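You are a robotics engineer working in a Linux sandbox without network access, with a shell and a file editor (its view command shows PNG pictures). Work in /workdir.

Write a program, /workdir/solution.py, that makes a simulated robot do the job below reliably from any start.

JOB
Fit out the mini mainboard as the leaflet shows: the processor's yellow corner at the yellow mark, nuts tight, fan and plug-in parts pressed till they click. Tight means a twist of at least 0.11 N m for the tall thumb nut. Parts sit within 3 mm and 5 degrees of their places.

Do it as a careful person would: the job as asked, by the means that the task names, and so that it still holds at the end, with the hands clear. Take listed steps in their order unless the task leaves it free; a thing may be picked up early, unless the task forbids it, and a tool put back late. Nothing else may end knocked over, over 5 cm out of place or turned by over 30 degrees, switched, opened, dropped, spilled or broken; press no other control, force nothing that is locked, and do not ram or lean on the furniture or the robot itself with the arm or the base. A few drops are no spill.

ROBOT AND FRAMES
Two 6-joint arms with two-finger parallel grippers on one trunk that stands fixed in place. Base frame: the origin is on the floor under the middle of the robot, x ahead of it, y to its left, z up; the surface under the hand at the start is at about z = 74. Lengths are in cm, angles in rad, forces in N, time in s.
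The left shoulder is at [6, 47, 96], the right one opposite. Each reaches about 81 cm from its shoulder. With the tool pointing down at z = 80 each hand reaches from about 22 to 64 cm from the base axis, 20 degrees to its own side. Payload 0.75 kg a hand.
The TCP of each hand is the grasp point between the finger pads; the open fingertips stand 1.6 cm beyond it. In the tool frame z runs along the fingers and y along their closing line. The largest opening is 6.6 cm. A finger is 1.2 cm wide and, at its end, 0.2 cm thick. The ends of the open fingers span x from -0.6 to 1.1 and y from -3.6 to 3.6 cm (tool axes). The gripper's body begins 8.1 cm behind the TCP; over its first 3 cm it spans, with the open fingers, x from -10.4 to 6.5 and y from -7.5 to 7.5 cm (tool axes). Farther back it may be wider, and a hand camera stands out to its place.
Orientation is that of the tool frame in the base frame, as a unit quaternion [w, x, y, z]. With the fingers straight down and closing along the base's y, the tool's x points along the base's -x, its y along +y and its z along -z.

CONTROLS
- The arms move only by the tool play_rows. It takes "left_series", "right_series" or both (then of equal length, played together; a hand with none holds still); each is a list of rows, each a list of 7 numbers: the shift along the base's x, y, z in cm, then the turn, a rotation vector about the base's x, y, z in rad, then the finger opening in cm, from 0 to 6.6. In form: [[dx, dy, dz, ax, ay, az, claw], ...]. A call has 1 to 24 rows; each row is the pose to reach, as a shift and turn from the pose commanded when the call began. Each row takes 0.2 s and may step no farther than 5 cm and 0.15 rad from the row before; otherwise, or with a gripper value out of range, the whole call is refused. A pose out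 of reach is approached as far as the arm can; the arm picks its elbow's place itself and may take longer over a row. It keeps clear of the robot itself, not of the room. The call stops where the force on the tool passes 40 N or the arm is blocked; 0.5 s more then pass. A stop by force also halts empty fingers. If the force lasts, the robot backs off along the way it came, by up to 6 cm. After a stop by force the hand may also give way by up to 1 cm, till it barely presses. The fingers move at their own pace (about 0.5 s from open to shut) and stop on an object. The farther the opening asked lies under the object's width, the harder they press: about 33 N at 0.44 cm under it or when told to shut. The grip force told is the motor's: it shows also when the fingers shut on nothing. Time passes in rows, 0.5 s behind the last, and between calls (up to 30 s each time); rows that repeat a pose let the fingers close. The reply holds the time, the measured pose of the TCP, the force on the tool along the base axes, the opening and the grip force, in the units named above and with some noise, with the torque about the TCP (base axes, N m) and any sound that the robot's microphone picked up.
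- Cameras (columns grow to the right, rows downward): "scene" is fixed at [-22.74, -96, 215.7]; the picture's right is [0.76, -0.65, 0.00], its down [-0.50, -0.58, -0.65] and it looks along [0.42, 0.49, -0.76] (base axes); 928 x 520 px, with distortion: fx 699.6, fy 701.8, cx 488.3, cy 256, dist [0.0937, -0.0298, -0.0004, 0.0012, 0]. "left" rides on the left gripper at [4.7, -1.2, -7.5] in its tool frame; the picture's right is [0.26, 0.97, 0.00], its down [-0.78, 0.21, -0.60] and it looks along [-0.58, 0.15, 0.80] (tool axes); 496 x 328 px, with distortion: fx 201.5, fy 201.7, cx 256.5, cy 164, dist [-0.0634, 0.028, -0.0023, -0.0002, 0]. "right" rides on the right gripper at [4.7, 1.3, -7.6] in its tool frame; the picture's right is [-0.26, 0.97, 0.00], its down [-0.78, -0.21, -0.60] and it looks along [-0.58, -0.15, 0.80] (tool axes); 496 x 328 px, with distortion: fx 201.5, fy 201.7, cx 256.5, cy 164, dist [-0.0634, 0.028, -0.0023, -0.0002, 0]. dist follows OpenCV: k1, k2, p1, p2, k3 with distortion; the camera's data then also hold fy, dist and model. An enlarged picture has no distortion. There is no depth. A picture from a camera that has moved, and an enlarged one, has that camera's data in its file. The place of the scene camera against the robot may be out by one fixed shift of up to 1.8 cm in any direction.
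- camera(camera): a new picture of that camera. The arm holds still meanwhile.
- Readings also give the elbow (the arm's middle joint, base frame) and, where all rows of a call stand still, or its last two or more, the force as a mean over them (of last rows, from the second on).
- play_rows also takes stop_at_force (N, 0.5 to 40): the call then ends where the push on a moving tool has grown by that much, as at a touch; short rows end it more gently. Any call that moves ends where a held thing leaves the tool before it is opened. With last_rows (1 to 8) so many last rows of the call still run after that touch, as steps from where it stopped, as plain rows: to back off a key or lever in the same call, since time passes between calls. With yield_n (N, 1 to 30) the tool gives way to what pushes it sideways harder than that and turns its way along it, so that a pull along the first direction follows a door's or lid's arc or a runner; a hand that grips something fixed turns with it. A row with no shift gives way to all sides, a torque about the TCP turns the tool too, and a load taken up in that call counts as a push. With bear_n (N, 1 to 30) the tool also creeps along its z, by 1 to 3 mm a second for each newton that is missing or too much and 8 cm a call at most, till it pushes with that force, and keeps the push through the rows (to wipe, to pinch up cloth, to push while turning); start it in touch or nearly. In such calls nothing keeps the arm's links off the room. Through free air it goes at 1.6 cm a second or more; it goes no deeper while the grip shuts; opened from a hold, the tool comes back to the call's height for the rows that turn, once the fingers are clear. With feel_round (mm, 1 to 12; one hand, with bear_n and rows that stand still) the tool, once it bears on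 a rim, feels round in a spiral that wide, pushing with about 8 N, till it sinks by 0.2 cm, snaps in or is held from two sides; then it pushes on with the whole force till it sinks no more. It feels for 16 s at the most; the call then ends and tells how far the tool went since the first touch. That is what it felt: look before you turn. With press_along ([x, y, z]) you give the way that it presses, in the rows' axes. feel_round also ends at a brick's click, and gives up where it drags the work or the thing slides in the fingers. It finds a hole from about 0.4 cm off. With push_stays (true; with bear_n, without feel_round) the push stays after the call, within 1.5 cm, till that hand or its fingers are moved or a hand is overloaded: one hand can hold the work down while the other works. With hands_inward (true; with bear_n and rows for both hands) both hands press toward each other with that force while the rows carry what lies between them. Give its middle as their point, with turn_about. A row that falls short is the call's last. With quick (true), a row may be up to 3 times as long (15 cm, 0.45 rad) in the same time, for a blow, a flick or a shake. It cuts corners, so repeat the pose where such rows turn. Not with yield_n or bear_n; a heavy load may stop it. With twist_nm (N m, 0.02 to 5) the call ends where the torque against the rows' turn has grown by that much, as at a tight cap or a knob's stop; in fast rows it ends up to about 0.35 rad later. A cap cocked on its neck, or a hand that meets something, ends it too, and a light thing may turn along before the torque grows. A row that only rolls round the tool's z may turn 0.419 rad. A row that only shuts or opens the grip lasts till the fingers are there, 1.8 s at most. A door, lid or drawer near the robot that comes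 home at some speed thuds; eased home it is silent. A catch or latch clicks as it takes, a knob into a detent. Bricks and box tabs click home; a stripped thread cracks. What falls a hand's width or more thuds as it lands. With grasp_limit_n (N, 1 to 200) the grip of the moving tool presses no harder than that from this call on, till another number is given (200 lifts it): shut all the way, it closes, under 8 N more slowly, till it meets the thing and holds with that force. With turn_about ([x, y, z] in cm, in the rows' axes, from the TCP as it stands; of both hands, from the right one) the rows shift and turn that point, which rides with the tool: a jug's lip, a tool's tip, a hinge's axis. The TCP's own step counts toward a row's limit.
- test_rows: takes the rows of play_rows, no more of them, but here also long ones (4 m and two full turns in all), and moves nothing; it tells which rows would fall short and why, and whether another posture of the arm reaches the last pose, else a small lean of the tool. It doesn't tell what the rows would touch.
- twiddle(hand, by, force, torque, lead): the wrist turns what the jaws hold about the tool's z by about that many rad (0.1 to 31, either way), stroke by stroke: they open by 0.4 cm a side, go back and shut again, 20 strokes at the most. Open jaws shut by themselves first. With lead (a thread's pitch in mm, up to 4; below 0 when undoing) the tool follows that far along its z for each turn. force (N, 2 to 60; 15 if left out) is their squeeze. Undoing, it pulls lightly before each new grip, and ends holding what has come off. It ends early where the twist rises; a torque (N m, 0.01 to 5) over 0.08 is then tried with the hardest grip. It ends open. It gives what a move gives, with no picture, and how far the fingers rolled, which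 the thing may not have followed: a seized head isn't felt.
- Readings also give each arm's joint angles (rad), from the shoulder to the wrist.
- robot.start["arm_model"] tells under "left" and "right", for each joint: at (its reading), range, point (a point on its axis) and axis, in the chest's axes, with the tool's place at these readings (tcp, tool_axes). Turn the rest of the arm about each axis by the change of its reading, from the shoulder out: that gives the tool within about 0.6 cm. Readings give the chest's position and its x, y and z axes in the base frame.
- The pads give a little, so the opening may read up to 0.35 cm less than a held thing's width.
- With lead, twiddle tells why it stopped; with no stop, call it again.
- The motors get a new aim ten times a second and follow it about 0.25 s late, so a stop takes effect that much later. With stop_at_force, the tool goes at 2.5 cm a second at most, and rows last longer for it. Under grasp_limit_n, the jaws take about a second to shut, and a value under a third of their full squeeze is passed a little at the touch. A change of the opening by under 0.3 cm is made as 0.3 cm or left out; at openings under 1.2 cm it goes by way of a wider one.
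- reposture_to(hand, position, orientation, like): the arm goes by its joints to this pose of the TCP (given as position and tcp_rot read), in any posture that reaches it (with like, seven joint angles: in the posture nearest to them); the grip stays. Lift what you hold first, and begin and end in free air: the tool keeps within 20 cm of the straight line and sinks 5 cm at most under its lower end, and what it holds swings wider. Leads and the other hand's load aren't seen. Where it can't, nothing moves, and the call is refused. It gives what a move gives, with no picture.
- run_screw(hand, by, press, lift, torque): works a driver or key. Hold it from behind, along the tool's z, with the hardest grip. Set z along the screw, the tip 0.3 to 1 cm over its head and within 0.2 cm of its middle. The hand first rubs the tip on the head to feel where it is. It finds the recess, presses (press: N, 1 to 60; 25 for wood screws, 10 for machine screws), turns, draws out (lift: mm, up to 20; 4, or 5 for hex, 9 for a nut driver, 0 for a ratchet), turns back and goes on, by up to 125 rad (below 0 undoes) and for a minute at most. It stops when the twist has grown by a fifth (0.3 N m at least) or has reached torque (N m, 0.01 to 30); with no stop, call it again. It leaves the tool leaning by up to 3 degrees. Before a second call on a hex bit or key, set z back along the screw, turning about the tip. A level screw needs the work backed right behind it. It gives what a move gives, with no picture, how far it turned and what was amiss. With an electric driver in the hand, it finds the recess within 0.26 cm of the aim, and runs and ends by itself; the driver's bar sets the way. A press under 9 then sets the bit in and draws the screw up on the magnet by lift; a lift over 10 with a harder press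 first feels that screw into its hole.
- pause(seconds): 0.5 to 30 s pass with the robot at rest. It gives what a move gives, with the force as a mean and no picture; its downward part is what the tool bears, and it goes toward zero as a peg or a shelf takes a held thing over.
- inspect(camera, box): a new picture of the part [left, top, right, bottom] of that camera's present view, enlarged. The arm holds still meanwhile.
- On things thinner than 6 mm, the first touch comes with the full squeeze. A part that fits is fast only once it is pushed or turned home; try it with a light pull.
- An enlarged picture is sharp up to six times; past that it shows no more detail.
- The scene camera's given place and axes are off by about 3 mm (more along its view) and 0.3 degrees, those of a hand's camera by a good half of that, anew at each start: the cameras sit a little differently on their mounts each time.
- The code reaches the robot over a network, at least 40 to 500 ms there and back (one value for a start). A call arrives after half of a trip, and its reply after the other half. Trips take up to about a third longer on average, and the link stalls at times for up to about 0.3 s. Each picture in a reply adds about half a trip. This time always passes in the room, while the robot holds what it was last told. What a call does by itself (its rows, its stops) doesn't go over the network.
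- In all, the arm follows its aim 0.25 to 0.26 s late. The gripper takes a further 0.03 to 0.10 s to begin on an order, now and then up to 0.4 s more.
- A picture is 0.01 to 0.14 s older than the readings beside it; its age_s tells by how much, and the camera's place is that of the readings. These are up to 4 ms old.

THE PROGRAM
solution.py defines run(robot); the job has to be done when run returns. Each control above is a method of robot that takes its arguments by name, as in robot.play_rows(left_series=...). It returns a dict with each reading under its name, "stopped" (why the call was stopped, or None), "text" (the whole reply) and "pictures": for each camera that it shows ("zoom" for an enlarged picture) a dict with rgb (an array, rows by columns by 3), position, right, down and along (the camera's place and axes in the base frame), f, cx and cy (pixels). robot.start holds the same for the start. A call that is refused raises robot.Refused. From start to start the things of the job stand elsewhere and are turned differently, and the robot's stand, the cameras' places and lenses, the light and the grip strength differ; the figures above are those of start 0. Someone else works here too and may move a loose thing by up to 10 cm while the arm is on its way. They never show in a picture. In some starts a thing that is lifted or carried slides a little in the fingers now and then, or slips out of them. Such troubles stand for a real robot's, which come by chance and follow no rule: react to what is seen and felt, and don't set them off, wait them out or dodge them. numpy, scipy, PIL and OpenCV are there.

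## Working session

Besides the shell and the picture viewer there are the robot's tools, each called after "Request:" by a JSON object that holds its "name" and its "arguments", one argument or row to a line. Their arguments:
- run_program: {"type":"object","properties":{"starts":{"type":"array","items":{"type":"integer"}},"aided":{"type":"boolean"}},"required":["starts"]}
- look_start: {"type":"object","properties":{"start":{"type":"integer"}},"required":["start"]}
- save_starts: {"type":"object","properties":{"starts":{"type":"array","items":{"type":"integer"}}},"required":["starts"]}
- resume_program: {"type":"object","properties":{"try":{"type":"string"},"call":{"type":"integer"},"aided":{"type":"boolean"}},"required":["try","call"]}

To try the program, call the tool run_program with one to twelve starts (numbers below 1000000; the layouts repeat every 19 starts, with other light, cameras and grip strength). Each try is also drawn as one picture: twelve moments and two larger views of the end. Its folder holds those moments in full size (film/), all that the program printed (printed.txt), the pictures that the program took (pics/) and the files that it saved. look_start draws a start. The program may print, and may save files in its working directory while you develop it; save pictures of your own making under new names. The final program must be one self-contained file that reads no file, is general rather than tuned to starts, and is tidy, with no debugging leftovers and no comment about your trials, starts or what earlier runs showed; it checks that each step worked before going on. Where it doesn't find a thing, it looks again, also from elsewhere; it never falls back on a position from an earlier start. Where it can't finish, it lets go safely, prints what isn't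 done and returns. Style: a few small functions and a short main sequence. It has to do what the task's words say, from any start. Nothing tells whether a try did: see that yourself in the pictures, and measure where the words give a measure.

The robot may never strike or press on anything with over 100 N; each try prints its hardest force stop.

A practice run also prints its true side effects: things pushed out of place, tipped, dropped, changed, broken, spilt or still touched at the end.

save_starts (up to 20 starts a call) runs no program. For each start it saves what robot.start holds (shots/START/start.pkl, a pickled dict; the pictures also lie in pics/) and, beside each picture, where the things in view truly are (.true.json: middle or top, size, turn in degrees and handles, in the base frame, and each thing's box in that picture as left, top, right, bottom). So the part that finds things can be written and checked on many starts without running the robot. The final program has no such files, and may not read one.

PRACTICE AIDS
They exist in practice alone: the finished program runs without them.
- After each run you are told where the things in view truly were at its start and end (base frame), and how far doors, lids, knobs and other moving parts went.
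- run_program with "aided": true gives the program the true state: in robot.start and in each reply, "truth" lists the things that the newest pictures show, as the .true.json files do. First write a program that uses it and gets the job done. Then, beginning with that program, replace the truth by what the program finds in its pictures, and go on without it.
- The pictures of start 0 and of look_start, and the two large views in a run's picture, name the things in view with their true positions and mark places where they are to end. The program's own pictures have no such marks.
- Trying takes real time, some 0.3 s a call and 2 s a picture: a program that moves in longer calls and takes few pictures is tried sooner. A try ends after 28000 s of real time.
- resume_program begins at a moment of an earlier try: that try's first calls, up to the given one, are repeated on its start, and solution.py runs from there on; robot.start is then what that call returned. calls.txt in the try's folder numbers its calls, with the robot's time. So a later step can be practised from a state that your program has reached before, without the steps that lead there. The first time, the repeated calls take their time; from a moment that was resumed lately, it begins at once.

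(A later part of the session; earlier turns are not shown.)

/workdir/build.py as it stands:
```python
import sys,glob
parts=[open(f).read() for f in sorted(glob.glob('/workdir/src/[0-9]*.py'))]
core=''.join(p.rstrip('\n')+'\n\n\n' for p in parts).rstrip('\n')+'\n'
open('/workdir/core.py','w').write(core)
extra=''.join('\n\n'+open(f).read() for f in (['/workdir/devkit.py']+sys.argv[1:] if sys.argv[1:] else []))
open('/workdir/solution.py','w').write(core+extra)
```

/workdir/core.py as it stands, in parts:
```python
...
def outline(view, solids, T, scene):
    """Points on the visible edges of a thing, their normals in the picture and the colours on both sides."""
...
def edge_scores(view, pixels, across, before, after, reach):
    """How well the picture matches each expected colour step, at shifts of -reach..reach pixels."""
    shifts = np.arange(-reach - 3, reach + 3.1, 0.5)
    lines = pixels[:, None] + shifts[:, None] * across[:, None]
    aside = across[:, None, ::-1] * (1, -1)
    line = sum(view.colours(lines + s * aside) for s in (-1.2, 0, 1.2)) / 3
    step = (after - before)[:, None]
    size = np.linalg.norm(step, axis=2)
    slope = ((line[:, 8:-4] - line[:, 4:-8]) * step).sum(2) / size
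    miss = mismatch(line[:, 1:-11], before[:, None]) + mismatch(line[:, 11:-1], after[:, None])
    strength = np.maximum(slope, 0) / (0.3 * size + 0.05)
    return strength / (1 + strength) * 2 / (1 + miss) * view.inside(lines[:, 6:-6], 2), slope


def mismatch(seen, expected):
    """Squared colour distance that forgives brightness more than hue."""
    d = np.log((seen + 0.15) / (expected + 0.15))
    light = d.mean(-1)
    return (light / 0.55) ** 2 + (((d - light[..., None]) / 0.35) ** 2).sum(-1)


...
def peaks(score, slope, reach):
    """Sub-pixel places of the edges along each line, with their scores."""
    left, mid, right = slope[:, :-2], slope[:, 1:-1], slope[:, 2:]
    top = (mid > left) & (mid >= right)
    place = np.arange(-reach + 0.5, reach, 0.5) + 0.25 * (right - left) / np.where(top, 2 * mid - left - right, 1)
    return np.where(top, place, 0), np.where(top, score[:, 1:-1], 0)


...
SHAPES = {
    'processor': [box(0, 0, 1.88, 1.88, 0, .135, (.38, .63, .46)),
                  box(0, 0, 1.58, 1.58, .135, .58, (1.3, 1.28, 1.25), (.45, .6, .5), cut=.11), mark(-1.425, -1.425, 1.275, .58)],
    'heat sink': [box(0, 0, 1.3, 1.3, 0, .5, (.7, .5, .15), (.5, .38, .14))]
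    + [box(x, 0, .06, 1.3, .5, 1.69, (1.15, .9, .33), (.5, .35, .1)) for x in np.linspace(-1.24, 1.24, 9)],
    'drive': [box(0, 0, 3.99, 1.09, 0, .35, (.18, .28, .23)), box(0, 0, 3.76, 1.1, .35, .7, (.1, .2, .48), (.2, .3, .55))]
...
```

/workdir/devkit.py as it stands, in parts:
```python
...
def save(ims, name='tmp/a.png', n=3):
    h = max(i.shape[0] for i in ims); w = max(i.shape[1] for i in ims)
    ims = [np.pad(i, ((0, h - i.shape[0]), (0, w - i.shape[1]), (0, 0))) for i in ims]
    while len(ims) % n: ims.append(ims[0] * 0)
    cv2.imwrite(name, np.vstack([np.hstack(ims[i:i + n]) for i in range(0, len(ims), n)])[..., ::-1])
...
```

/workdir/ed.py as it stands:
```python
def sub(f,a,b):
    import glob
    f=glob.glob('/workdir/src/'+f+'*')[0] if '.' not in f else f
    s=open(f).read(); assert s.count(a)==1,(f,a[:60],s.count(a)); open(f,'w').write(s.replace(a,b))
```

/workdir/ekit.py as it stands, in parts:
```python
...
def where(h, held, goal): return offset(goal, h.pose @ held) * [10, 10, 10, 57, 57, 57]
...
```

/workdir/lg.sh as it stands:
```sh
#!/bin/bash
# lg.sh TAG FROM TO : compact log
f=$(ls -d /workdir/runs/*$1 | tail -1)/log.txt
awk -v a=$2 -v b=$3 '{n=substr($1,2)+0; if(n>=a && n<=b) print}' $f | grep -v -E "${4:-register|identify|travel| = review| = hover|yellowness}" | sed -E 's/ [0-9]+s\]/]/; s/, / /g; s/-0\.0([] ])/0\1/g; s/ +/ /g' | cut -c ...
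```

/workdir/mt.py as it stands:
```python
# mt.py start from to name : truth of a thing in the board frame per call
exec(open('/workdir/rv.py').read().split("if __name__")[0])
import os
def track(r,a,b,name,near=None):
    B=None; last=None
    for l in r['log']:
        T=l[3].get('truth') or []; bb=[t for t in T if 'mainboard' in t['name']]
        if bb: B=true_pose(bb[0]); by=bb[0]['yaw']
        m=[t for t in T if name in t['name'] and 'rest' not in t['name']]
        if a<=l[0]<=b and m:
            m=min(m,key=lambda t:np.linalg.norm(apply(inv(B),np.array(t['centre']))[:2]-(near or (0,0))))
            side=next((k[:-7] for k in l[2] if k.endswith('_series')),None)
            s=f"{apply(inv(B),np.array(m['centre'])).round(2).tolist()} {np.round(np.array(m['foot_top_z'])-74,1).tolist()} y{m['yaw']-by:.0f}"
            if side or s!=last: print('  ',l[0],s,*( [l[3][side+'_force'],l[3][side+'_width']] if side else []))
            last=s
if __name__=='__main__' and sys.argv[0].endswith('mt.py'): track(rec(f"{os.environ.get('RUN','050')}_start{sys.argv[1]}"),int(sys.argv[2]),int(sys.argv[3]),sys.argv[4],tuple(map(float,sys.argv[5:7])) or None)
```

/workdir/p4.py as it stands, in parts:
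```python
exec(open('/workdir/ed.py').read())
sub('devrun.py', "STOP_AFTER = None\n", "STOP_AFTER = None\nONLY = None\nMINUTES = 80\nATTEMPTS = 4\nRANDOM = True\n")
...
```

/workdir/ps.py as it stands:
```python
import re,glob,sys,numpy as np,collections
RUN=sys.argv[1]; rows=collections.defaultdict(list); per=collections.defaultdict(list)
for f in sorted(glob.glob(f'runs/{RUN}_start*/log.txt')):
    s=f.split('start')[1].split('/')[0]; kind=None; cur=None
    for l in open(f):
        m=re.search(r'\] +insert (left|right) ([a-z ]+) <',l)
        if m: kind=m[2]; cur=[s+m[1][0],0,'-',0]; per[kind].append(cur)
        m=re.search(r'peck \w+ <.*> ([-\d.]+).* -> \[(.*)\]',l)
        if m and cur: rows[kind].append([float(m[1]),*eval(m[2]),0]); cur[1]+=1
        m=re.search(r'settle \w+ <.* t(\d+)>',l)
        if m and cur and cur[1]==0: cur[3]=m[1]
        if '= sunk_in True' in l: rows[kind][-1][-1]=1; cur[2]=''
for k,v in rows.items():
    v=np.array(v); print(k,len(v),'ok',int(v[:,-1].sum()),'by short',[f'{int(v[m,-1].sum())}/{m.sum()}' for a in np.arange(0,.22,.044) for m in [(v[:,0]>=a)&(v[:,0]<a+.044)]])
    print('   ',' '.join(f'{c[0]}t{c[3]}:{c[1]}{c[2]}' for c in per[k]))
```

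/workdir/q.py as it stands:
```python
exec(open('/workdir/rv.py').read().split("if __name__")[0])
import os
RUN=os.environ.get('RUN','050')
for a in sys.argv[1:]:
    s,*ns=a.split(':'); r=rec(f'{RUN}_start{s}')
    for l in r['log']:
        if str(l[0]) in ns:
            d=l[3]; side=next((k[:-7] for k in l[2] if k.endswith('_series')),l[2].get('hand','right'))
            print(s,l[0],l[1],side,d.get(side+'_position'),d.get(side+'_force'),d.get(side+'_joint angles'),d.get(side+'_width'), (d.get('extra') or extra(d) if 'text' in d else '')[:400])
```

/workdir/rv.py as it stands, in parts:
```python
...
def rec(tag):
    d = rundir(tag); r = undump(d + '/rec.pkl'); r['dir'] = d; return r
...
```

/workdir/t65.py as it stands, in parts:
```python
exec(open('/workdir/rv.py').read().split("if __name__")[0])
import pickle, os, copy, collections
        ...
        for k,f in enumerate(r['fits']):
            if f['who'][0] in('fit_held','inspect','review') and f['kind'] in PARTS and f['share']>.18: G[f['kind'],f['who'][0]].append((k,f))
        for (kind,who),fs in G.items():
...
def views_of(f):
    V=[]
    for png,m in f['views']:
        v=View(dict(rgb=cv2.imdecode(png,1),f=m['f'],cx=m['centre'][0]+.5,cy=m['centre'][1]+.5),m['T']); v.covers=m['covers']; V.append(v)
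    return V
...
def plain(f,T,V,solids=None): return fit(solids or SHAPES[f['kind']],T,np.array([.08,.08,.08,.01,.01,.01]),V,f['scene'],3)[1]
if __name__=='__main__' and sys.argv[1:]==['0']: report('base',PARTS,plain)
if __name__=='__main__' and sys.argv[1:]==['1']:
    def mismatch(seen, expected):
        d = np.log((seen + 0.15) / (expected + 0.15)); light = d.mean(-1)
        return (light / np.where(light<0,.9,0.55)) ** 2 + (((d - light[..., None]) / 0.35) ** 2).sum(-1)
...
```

```bash
cd /workdir; cat > p5.py <<'E'
exec(open('/workdir/ed.py').read())
sub('2', '''miss = mismatch(line[:, 1:-11], before[:, None]) + mismatch(line[:, 11:-1], after[:, None])''', '''miss = mismatch(line[:, 1:-11], before[:, None], .9) + mismatch(line[:, 11:-1], after[:, None], .9)''')
sub('2', '''def mismatch(seen, expected):
    """Squared colour distance that forgives brightness more than hue."""''', '''def mismatch(seen, expected, shadow=.55):
    """Squared colour distance that forgives brightness more than hue, and darkness as far as `shadow` says."""''')
sub('2', "return (light / 0.55) ** 2 +", "return (light / np.where(light < 0, shadow, .55)) ** 2 +")
E
python3 p5.py; python3 build.py devrun.py; cat > t66.py <<'E'
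exec(open('/workdir/t65.py').read().split("if __name__")[0])
def marks(v,solids,T,scene,s=1.3):
    im=cv2.resize(np.clip(v.rgb*150,0,255).astype('uint8'),None,fx=s,fy=s,interpolation=cv2.INTER_CUBIC)
    rows,px,ac,a,b=outline(v,solids,T,scene)
    if len(px):
        sc,sl=edge_scores(v,px,ac,a,b,4); pl,w=peaks(sc,sl,4); ok=((np.abs(pl)<1.8)&(w>.25)).any(1)
        for p,o in zip((px+.5)*s-.5,ok): cv2.circle(im,(int(p[0]*16),int(p[1]*16)),12,(0,255,0) if o else (0,255,255),-1,cv2.LINE_AA,4)
    return im
if __name__=='__main__':
    fs=[f for f in S if f['kind']=='memory' and f['who']=='inspect'][:2]+[f for f in S if f['kind']=='memory' and f['who']=='fit_held'][2:5]
    print([(f['s'],f['k'],round(f['share'],2)) for f in fs])
    save([marks(v,SHAPES['memory'],f['T'],f['scene']) for f in fs for v in views_of(f)][:9],n=3)
E
python3 t66.py
```

```text
Traceback (most recent call last):
  File "/workdir/t66.py", line 1, in <module>
    exec(open('/workdir/t65.py').read().split("if __name__")[0])
    ~~~~^^^^^^^^^^^^^^^^^^^^^^^^^^^^^^^^^^^^^^^^^^^^^^^^^^^^^^^^
  File "<string>", line 1
    exec(open('/workdir/rv.py').read().split("
                                             ^
SyntaxError: unterminated string literal (detected at line 1)
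```

View /workdir/tmp/a.png

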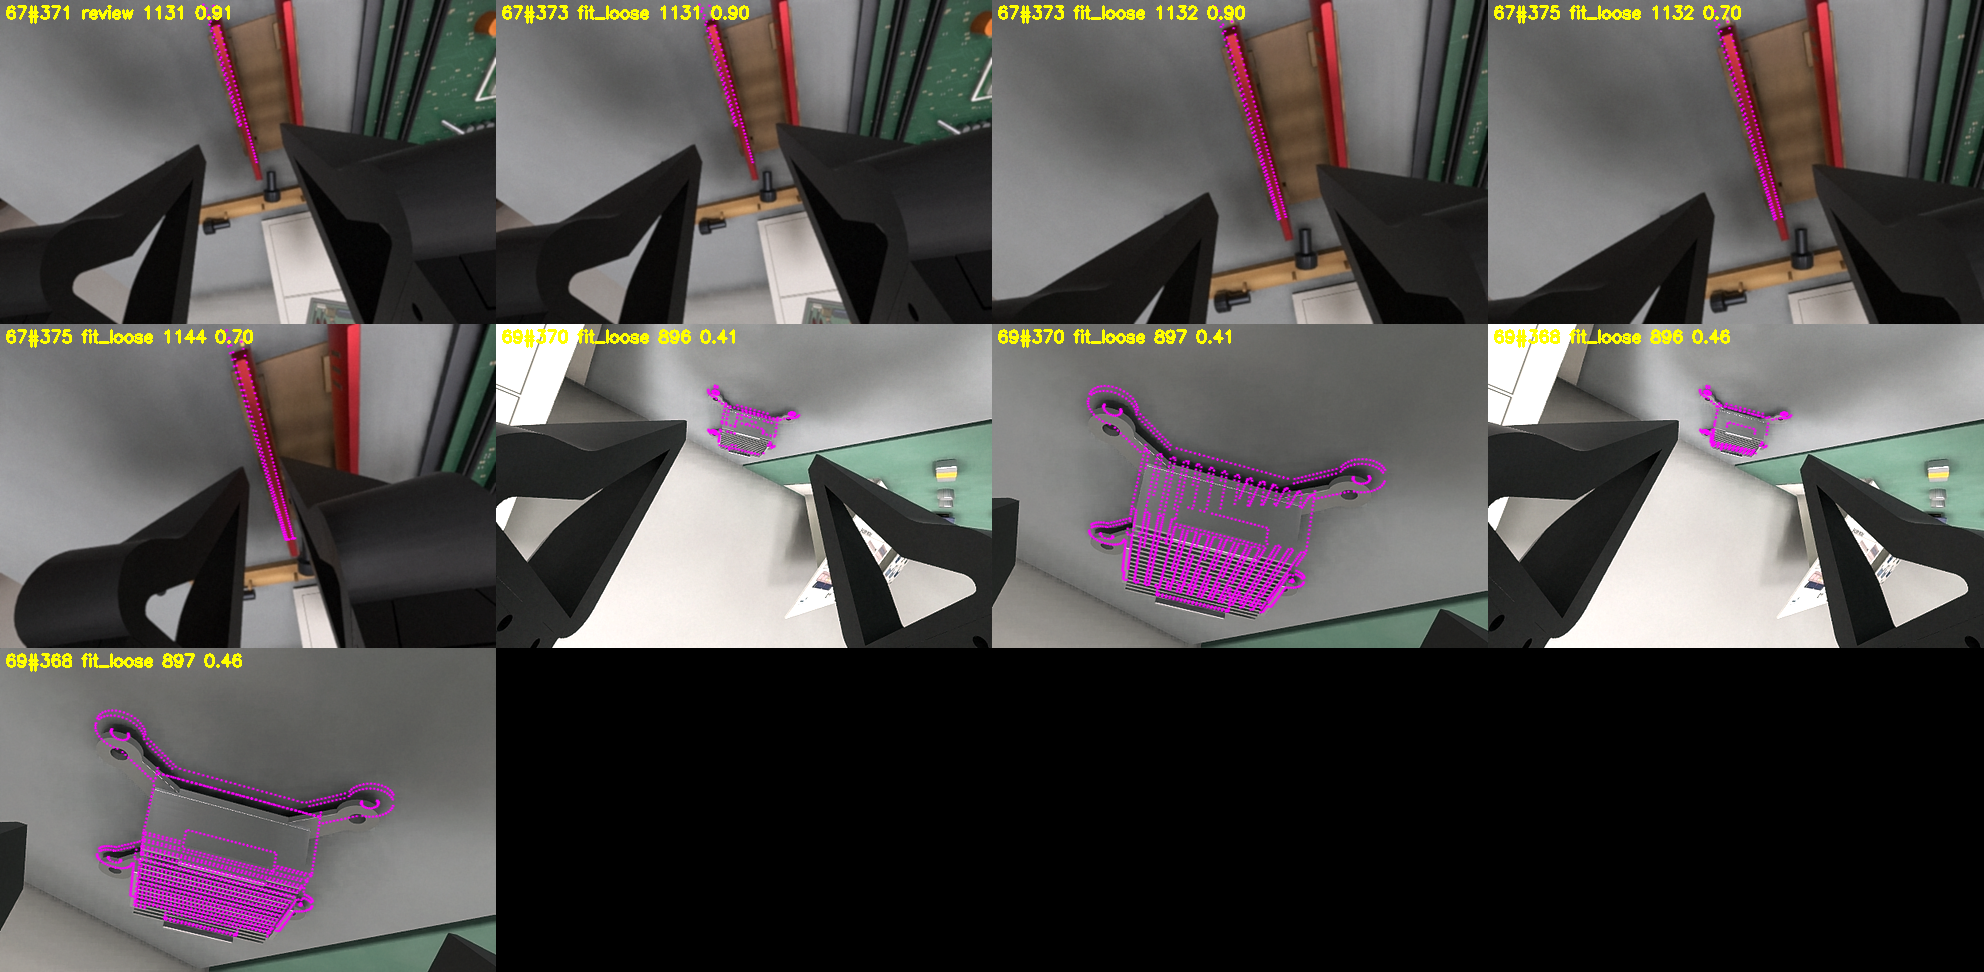

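```bash
cd /workdir; sed -i '1s/.*/exec(open("\/workdir\/t65.py").read().split("\\nif __name__")[0])/' t66.py; python3 t66.py && echo ok
```

```text
[(62, 665, np.float64(0.43)), (65, 682, np.float64(0.68)), (62, 604, np.float64(0.53)), (63, 756, np.float64(0.6)), (65, 426, np.float64(0.51))]
ok
```

View /workdir/tmp/a.png

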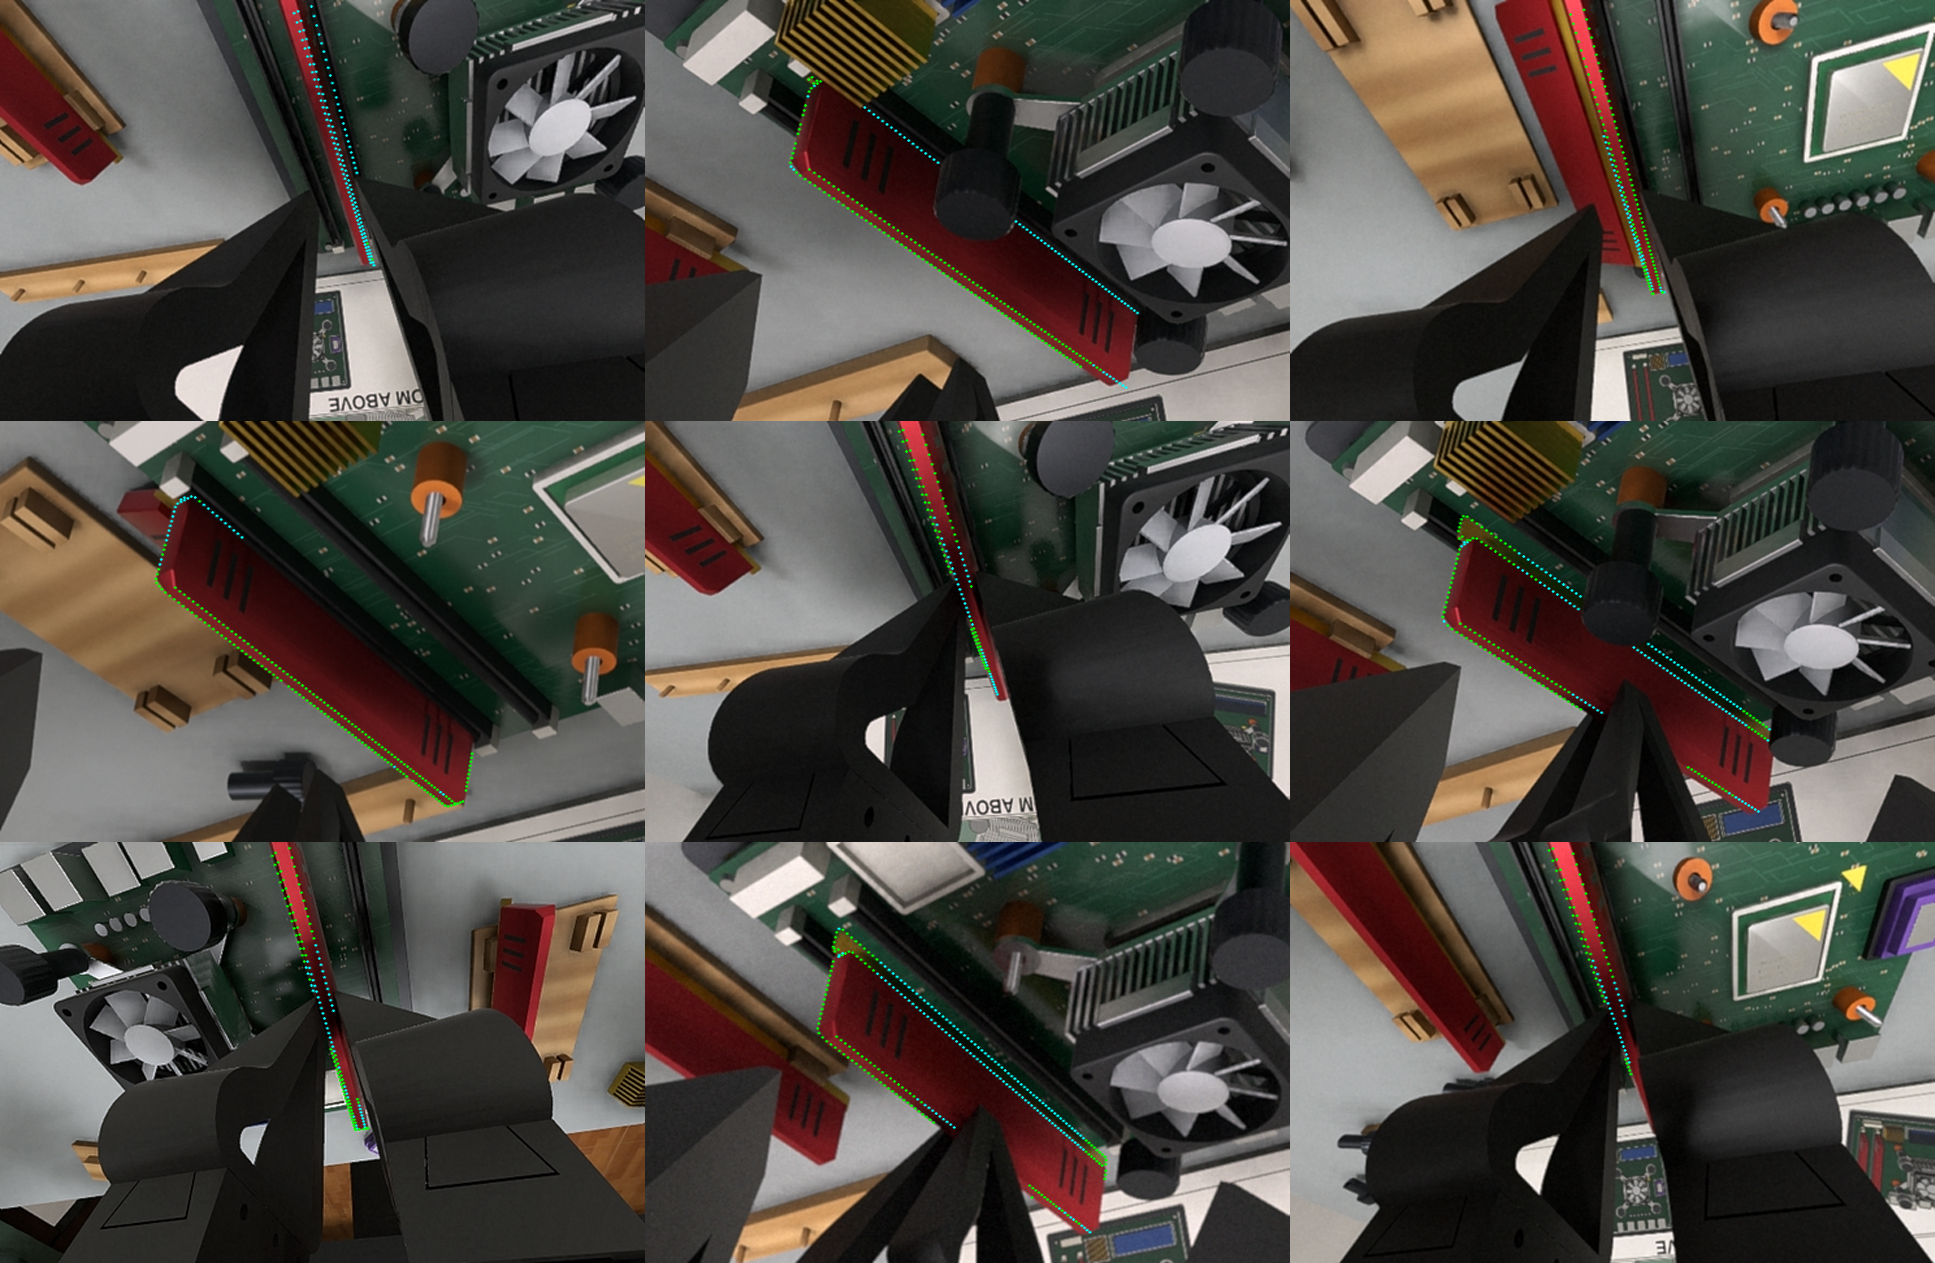

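```bash
cd /workdir; cat > t67.py <<'E'
exec(open('/workdir/rv.py').read().split("if __name__")[0])
import os
RUN=os.environ.get('RUN','050')
for s in (59,60,62,63,65,66,67,69,71,72,77):
    r=rec(f'{RUN}_start{s}'); row=[]
    for who in ('close_views','check_board'):
        fs=[f for f in r['fits'] if f['who']==['register','sight_board',who]]
        sh=np.array([f['share'] for f in fs]); mv=np.array([np.linalg.norm((f['T']-f['start'])[:3,3]) for f in fs])
        row.append(f"{who[:5]} n{len(fs)} share {np.percentile(sh,[0,5,50]).round(2)} mv {np.percentile(mv,[50,95]).round(2)}")
    print(s,*row)
E
python3 t67.py
```

```text
59 close n90 share [0.61 0.7  0.85] mv [0.1  0.15] check n116 share [0.56 0.75 0.84] mv [0.05 0.15]
60 close n96 share [0.69 0.7  0.74] mv [0.11 0.28] check n123 share [0.42 0.57 0.81] mv [0.06 0.43]
62 close n77 share [0.6  0.74 0.79] mv [0.17 0.26] check n102 share [0.24 0.61 0.83] mv [0.05 0.57]
63 close n109 share [0.65 0.68 0.85] mv [0.16 0.2 ] check n134 share [0.16 0.67 0.83] mv [0.05 0.26]
65 close n125 share [0.67 0.72 0.77] mv [0.11 0.15] check n149 share [0.65 0.67 0.81] mv [0.04 0.08]
66 close n116 share [0.68 0.71 0.83] mv [0.23 0.29] check n154 share [0.24 0.66 0.82] mv [0.06 0.33]
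67 close n49 share [0.69 0.71 0.76] mv [0.22 0.31] check n69 share [0.72 0.74 0.81] mv [0.04 0.11]
69 close n118 share [0.55 0.62 0.75] mv [0.19 0.31] check n154 share [0.3  0.65 0.83] mv [0.08 0.4 ]
71 close n70 share [0.76 0.77 0.8 ] mv [0.11 0.19] check n89 share [0.64 0.71 0.8 ] mv [0.05 0.11]
72 close n90 share [0.66 0.7  0.77] mv [0.18 0.3 ] check n117 share [0.26 0.62 0.82] mv [0.06 0.36]
77 close n109 share [0.67 0.69 0.73] mv [0.19 0.25] check n131 share [0.55 0.65 0.79] mv [0.06 0.23]
```

```bash
cd /workdir; ./lg.sh 050_start66 135 330 'register|identify|travel| = review|yellowness|push|grip|settle|fit_loose|sunk_in' | cut -c1-125 | sed -E 's/<[^>]*>//g' | head -42; python3 mt.py 66 150 215 processor -2.2 1.2| awk '$3<1.9 || 1' | awk -F'[][]' '{split($2,a,","); if (a[3]<2.15) print}' | cut -c1-90 | head -14
```

```text
[143] peck left  0.211 -> [-0.738 0.629 0.326]
[155] peck left  0.086 -> [-0.689 0.634 0.286]
[168] peck left  0.197 -> [-0.722 0.654 0.297]
[173] fit#56 fit_held processor [171 173] share 0.63 moved [0.14 0.0 0.0] [-0.1 0.6 0.2]
[183] peck left  0.039 -> [-0.59 0.488 0.247]
[199] peck left  0.008 -> [-0.46 0.464 0.241]
[209] peck left  0.180 -> [-0.645 0.604 0.243]
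[214] fit#61 fit_held processor [212 214] share 0.66 moved [-0.01 0.01 0.01] [-0.3 0.1 0.0]
[224] peck left  0.194 -> [-0.575 0.59 0.203]
[234] peck left  0.052 -> [-0.526 0.486 0.223]
[245] peck left  0.162 -> [-0.599 0.507 0.224]
[250] fit#66 fit_held processor [248 250] share 0.60 moved [0 0.0 0.02] [0.3 0 -0.1]
[262] peck left  0.023 -> [-0.539 0.491 0.24]
[276] peck left  0.072 -> [-0.534 0.64 0.238]
[294] peck left  0.131 -> [-0.721 0.433 0.22]
[294] !! insert Setback the processor didn't go in
[294] withdraw 
[301] put left -> (False )
[301] lay_down left 
[303] fit#67 fit_held processor [303] share 0.57 moved [0.02 -0.01 -0.03] [-0.4 -0.1 0.0]
[308] let_go left -> processor
[308] fetch processor
[308] hover processor
[310] review left processor
[311] fit#77 review processor [311] share 0.97 moved [0.17 0.13 0.01] [0 0.0 0.6]
[312] = hover (left processor  ())
[319] = fetch left
[319] put left -> (True )
[319] insert left processor 
[327] fit#93 fit_held processor [325 327] share 0.54 moved [-0.07 0.01 0.01] [1.4 -0.5 0.1]
[330] peck left  0.051 -> [0.031 -0.001 0.009]
   153 [-3.11, 0.75, 2.0] [1.6, 2.5] y0 [4.4, -2.1, 4.9] 3.07
   154 [-3.01, 0.55, 2.0] [1.6, 2.5] y0 [3.1, -2.6, 4.5] 3.07
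   155 [-2.81, 0.65, 2.0] [1.6, 2.4] y0 [2.3, -2.3, 8.6] 3.07
   156 [-3.01, 0.45, 2.1] [1.6, 2.5] y0 [-2.2, 2.5, -0.2] 3.07
   165 [-3.01, 0.45, 2.0] [1.6, 2.5] y0 [5.4, -4.0, 2.5] 3.07
   167 [-3.11, 0.45, 2.1] [1.7, 2.5] y0 [1.3, 0.5, -0.4] 3.07
   168 [-2.81, 0.65, 2.0] [1.6, 2.4] y0 [3.4, -2.2, 7.2] 3.07
   169 [-3.11, 0.35, 2.1] [1.6, 2.5] y0 [-1.7, 1.2, -0.9] 3.07
   175 [-3.0, 0.25, 2.1] [1.7, 2.5] y0 [-2.0, 2.4, -0.9] 3.07
   176 [-2.81, 0.55, 2.0] [1.6, 2.4] y0 [3.5, -3.8, 3.5] 3.07
   177 [-2.91, 0.35, 2.1] [1.6, 2.5] y0 [4.5, -3.7, -1.6] 3.07
   178 [-2.91, 0.55, 2.0] [1.7, 2.4] y0 [0.8, -1.1, -0.1] 3.07
   179 [-2.91, 0.45, 2.0] [1.6, 2.4] y0 [5.0, -5.5, -1.0] 3.07
   180 [-2.91, 0.45, 2.0] [1.6, 2.4] y0 [1.3, -0.8, 0.7] 3.07
```

```bash
cd /workdir; ./lg.sh 050_start66 118 143 'register|identify| = review|yellowness|fit_loose' | cut -c1-135 | tail -12; python3 q.py 66:133:135:142:143 | cut -c1-250; python3 ps.py 050 | head -20;  ./lg.sh 050_start77 120 230 'register|identify|travel| = review|yellowness|push|grip|settle|fit_loose|sunk_in' | cut -c1-125 | sed -E 's/<[^>]*>//g' | grep -E 'peck|held|mispl' | head -24
```

```text
[119] settle left <36.62 17.08 78.75 y179 t4> 0.200 -> [0.011 -0.099 0.045]
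[123] settle left <36.62 17.08 77.33 y179 t4> 0.090 -> [0.022 -0.047 -0.011]
[124] grip left 0 -> 3.07 32.4
[125] = fetch left
[125] put left -> (True <48.95 5.46 75.50 y-92 t0>)
[125] insert left processor <48.95 5.46 75.50 y-92 t0>
[126] travel left <49.22 5.45 83.57 y178 t4> -> None
[127] travel right <33.68 -10.26 94.58 y-129 t34> -> None
[133] fit#51 fit_held processor [131 133] share 0.41 moved [-0.17 0.0 0.12] [5.6 -0.3 -0.1]
[142] settle left <49.42 5.72 77.85 y179 t2> 0.150 -> [-0.578 0.502 -0.179]
[143] peck left <49.05 5.53 75.45 y-91 t0> 0.211 -> [-0.738 0.629 0.326]
66 133 inspect right None None None None 5.91 times; it has an f, cx and cy of its own
66 135 play_rows left [48.85, 6.24, 77.69] [-5.4, 5.3, -0.1] [0.756, 1.23, 0.0, 0.435, 0.016, 1.529, 0.668] 3.07 left joints allow a turn about the tool's z of: [0.0, 0.0]
66 142 play_rows left [48.84, 6.18, 77.6] [3.3, -3.8, 5.2] [0.757, 1.229, 0.0, 0.44, 0.012, 1.522, 0.675] 3.07 left joints allow a turn about the tool's z of: [3.665, -2.269]
66 143 play_rows left [48.92, 6.08, 77.46] [-2.7, 3.4, 4.3] [0.757, 1.227, 0.0, 0.447, 0.012, 1.508, 0.675] 3.07 left joints allow a turn about the tool's z of: [3.665, -2.269]
processor 37 ok 12 by short ['3/9', '3/10', '2/8', '2/3', '2/7']
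    59lt10:4 59lt12:1 60lt3:0- 60lt3:1 62lt15:1 63lt2:1 65lt3:1 66lt2:12- 66lt2:1 67rt3:1 69rt11:1 71lt4:1 72lt24:1 77lt2:11
drive 47 ok 8 by short ['5/15', '0/5', '2/8', '1/9', '0/10']
    59lt0:3- 59lt0:12- 59lt1:12- 59lt1:12- 60rt0:0- 60rt0:0- 60rt0:0- 60rt13:0- 62rt5:1 63rt14:1 65rt31:1 66rt22:1 67rt4:1 69rt13:1 71rt0:0- 71rt0:0- 71rt0:0- 71rt15:0- 72rt24:1 77rt3:1
radio 253 ok 6 by short ['2/52', '1/49', '1/56', '1/49', '1/47']
    59lt15:12- 59lt14:12- 59lt15:12- 59lt15:12- 62lt3:10 63lt2:12- 63lt1:12- 63lt0:12- 63lt0:12- 65lt3:12- 65lt2:12- 65lt2:6 66lt3:12- 66lt2:12- 66lt2:12- 66lt1:4 67rt3:12- 67rt3:12- 67rt3:12- 67rt4:12- 69rt4:12- 69rt2:12- 69rt12:1 72lt12:1 77rt15:3
spacer 51 ok 41 by short ['8/12', '9/11', '13/14', '6/7', '5/7']
    59lt14:1 59lt22:1 59lt4:1 59lt14:2 60lt14:1 60lt5:1 60lt5:2 60lt13:1 62lt32:1 62lt13:1 62lt13:1 62lt14:1 63lt4:1 63lt4:1 63lt4:1 63lt5:1 65lt4:1 65lt14:1 65lt0:0- 65lt0:0- 65lt0:0- 65lt0:0- 65lt5:1 66lt4:1 66lt14:1 66lt4:1 66lt13:1 67lt14:5 67lt13:1 67rt5:3 69rt4:1 69lt31:1 69rt5:2 69lt14:1 71lt14:2 71lt4:1 71lt4:1 72rt32:1 72lt22:1 72lt23:1 72lt14:1 77lt4:1 77lt4:1 77lt4:1 77lt5:1
cooler 14 ok 8 by short ['2/2', '3/4', '1/2', '0/1', '2/5']
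    59lt5:1 60lt3:1 62lt15:6 63lt4:1 66lt4:1 69lt0:0- 69lt40:2 72lt24:1 77lt4:1
nut 56 ok 26 by short ['9/13', '5/12', '6/12', '4/11', '2/8']
    59lt12:1 59rt49:1 59lt0:1 59rt41:10 60rt11:1 62rt17:1 62lt41:2 62rt32:1 62rt40:2 63rt41:6 63rt50:1 63lt40:3 66lt12:1 66rt50:1 66lt41:3 66rt37:1 69rt1:1 69rt50:1 69rt45:6 69rt43:1 72rt29:2 72rt43:1 72rt41:1 72rt40:4 77lt35:1 77lt12:2
fan 9 ok 8 by short ['3/3', '1/1', '1/1', '3/3', '0/1']
    59lt4:1 60lt4:1 62lt12:0- 62lt13:2 63lt3:1 66lt4:1 69rt4:1 72lt22:1 77lt4:1
memory 341 ok 9 by short ['1/71', '1/67', '2/65', '3/67', '2/71']
    59rt20:6 60rt1:12- 60rt2:12- 60rt3:12- 60rt2:12- 60rt1:6- 60rt10:5- 60rt16:2- 60rt20:2- 62rt0:3- 62rt4:7 62rt0:0- 62rt12:0- 63rt2:6 63rt10:4 65rt0:12- 65rt1:12- 65rt2:2 65rt10:12- 65rt0:2 65rt1:12- 65rt2:5- 65rt4:1- 66rt10:9 66rt0:0- 66rt0:0- 66rt13:0- 66rt0:0- 66rt0:0- 66rt0:0- 66rt13:0- 67rt0:0- 67rt0:0- 67rt0:0- 67rt4:0- 67rt0:0- 67rt0:0- 67rt1:1- 67rt4:1- 69rt0:8- 69rt2:12- 69rt1:12- 69rt5:12- 69rt0:0- 69rt1:1- 69rt1:4- 69rt11:0- 71rt0:12- 71rt3:12- 71rt6:8 71rt9:11- 71rt27:3 71rt0:0- 71rt5:0- 72rt9:12- 72rt28:12- 72rt30:12- 72rt0:0- 77lt10:12- 77lt22:12- 77lt22:1- 77lt23:12- 77lt20:12- 77lt43:3-
heat sink 11 ok 7 by short ['2/3', '0/0', '1/1', '1/2', '3/5']
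    59lt0:0- 59lt0:0- 59lt0:0- 59lt0:0- 60rt4:1 62rt32:1 63rt0:0- 63rt0:0- 63rt0:0- 63rt15:0- 65rt3:1 66rt0:0- 66rt3:1 67rt4:1 69rt3:1- 69rt3:3- 69rt3:1 71rt0:0- 71rt0:0- 71rt0:0- 71rt0:0- 72rt0:0- 72rt0:0- 72rt0:0- 72rt24:0- 77rt11:1
[135] fit#51 fit_held processor [133 135] share 0.82 moved [-0.09 0.01 0.08] [-0.2 -1.6 0.5]
[137] peck left  0.068 -> [0.055 -0.033 0.083]
[143] fit#56 fit_held processor [141 143] share 0.71 moved [0.01 -0.01 0.03] [-0.2 -0.7 -0.2]
[143] misplacement ()   -> (0.031 0.149)
[149] peck left  0.072 -> [-0.019 -0.019 0.155]
[152] peck left  0.113 -> [-0.028 -0.029 0.181]
[157] fit#61 fit_held processor [155 157] share 0.81 moved [-0.02 0 0.03] [0.5 2.2 0]
[161] peck left  0.001 -> [-0.046 -0.037 0.11]
[167] fit#66 fit_held processor [165 167] share 0.76 moved [0.01 0.02 -0.01] [0.1 -2.2 0]
[167] misplacement ()   -> (0.028 0.164)
[173] peck left  0.100 -> [0.034 -0.005 0.153]
[179] peck left  0.071 -> [-0.019 0.038 0.165]
[184] fit#71 fit_held processor [182 184] share 0.76 moved [-0.03 -0.03 0.01] [0.0 1.7 0.3]
[192] peck left  0.095 -> [0.13 -0.278 0.298]
[200] peck left  0.041 -> [-0.02 -0.008 0.129]
[206] fit#76 fit_held processor [204 206] share 0.75 moved [0.0 0.01 0.02] [0.3 -0.9 -0.1]
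[206] misplacement ()   -> (0.031 0.156)
[212] peck left  0.100 -> [0.053 0.023 0.144]
[218] fit#81 fit_held processor [216 218] share 0.69 moved [0.02 0.01 -0.03] [0 -0.2 -0.5]
[218] misplacement ()   -> (0.040 0.130)
[223] fit#86 fit_held processor [221 223] share 0.74 moved [-0.01 0 0.03] [0.1 1.4 0]
```

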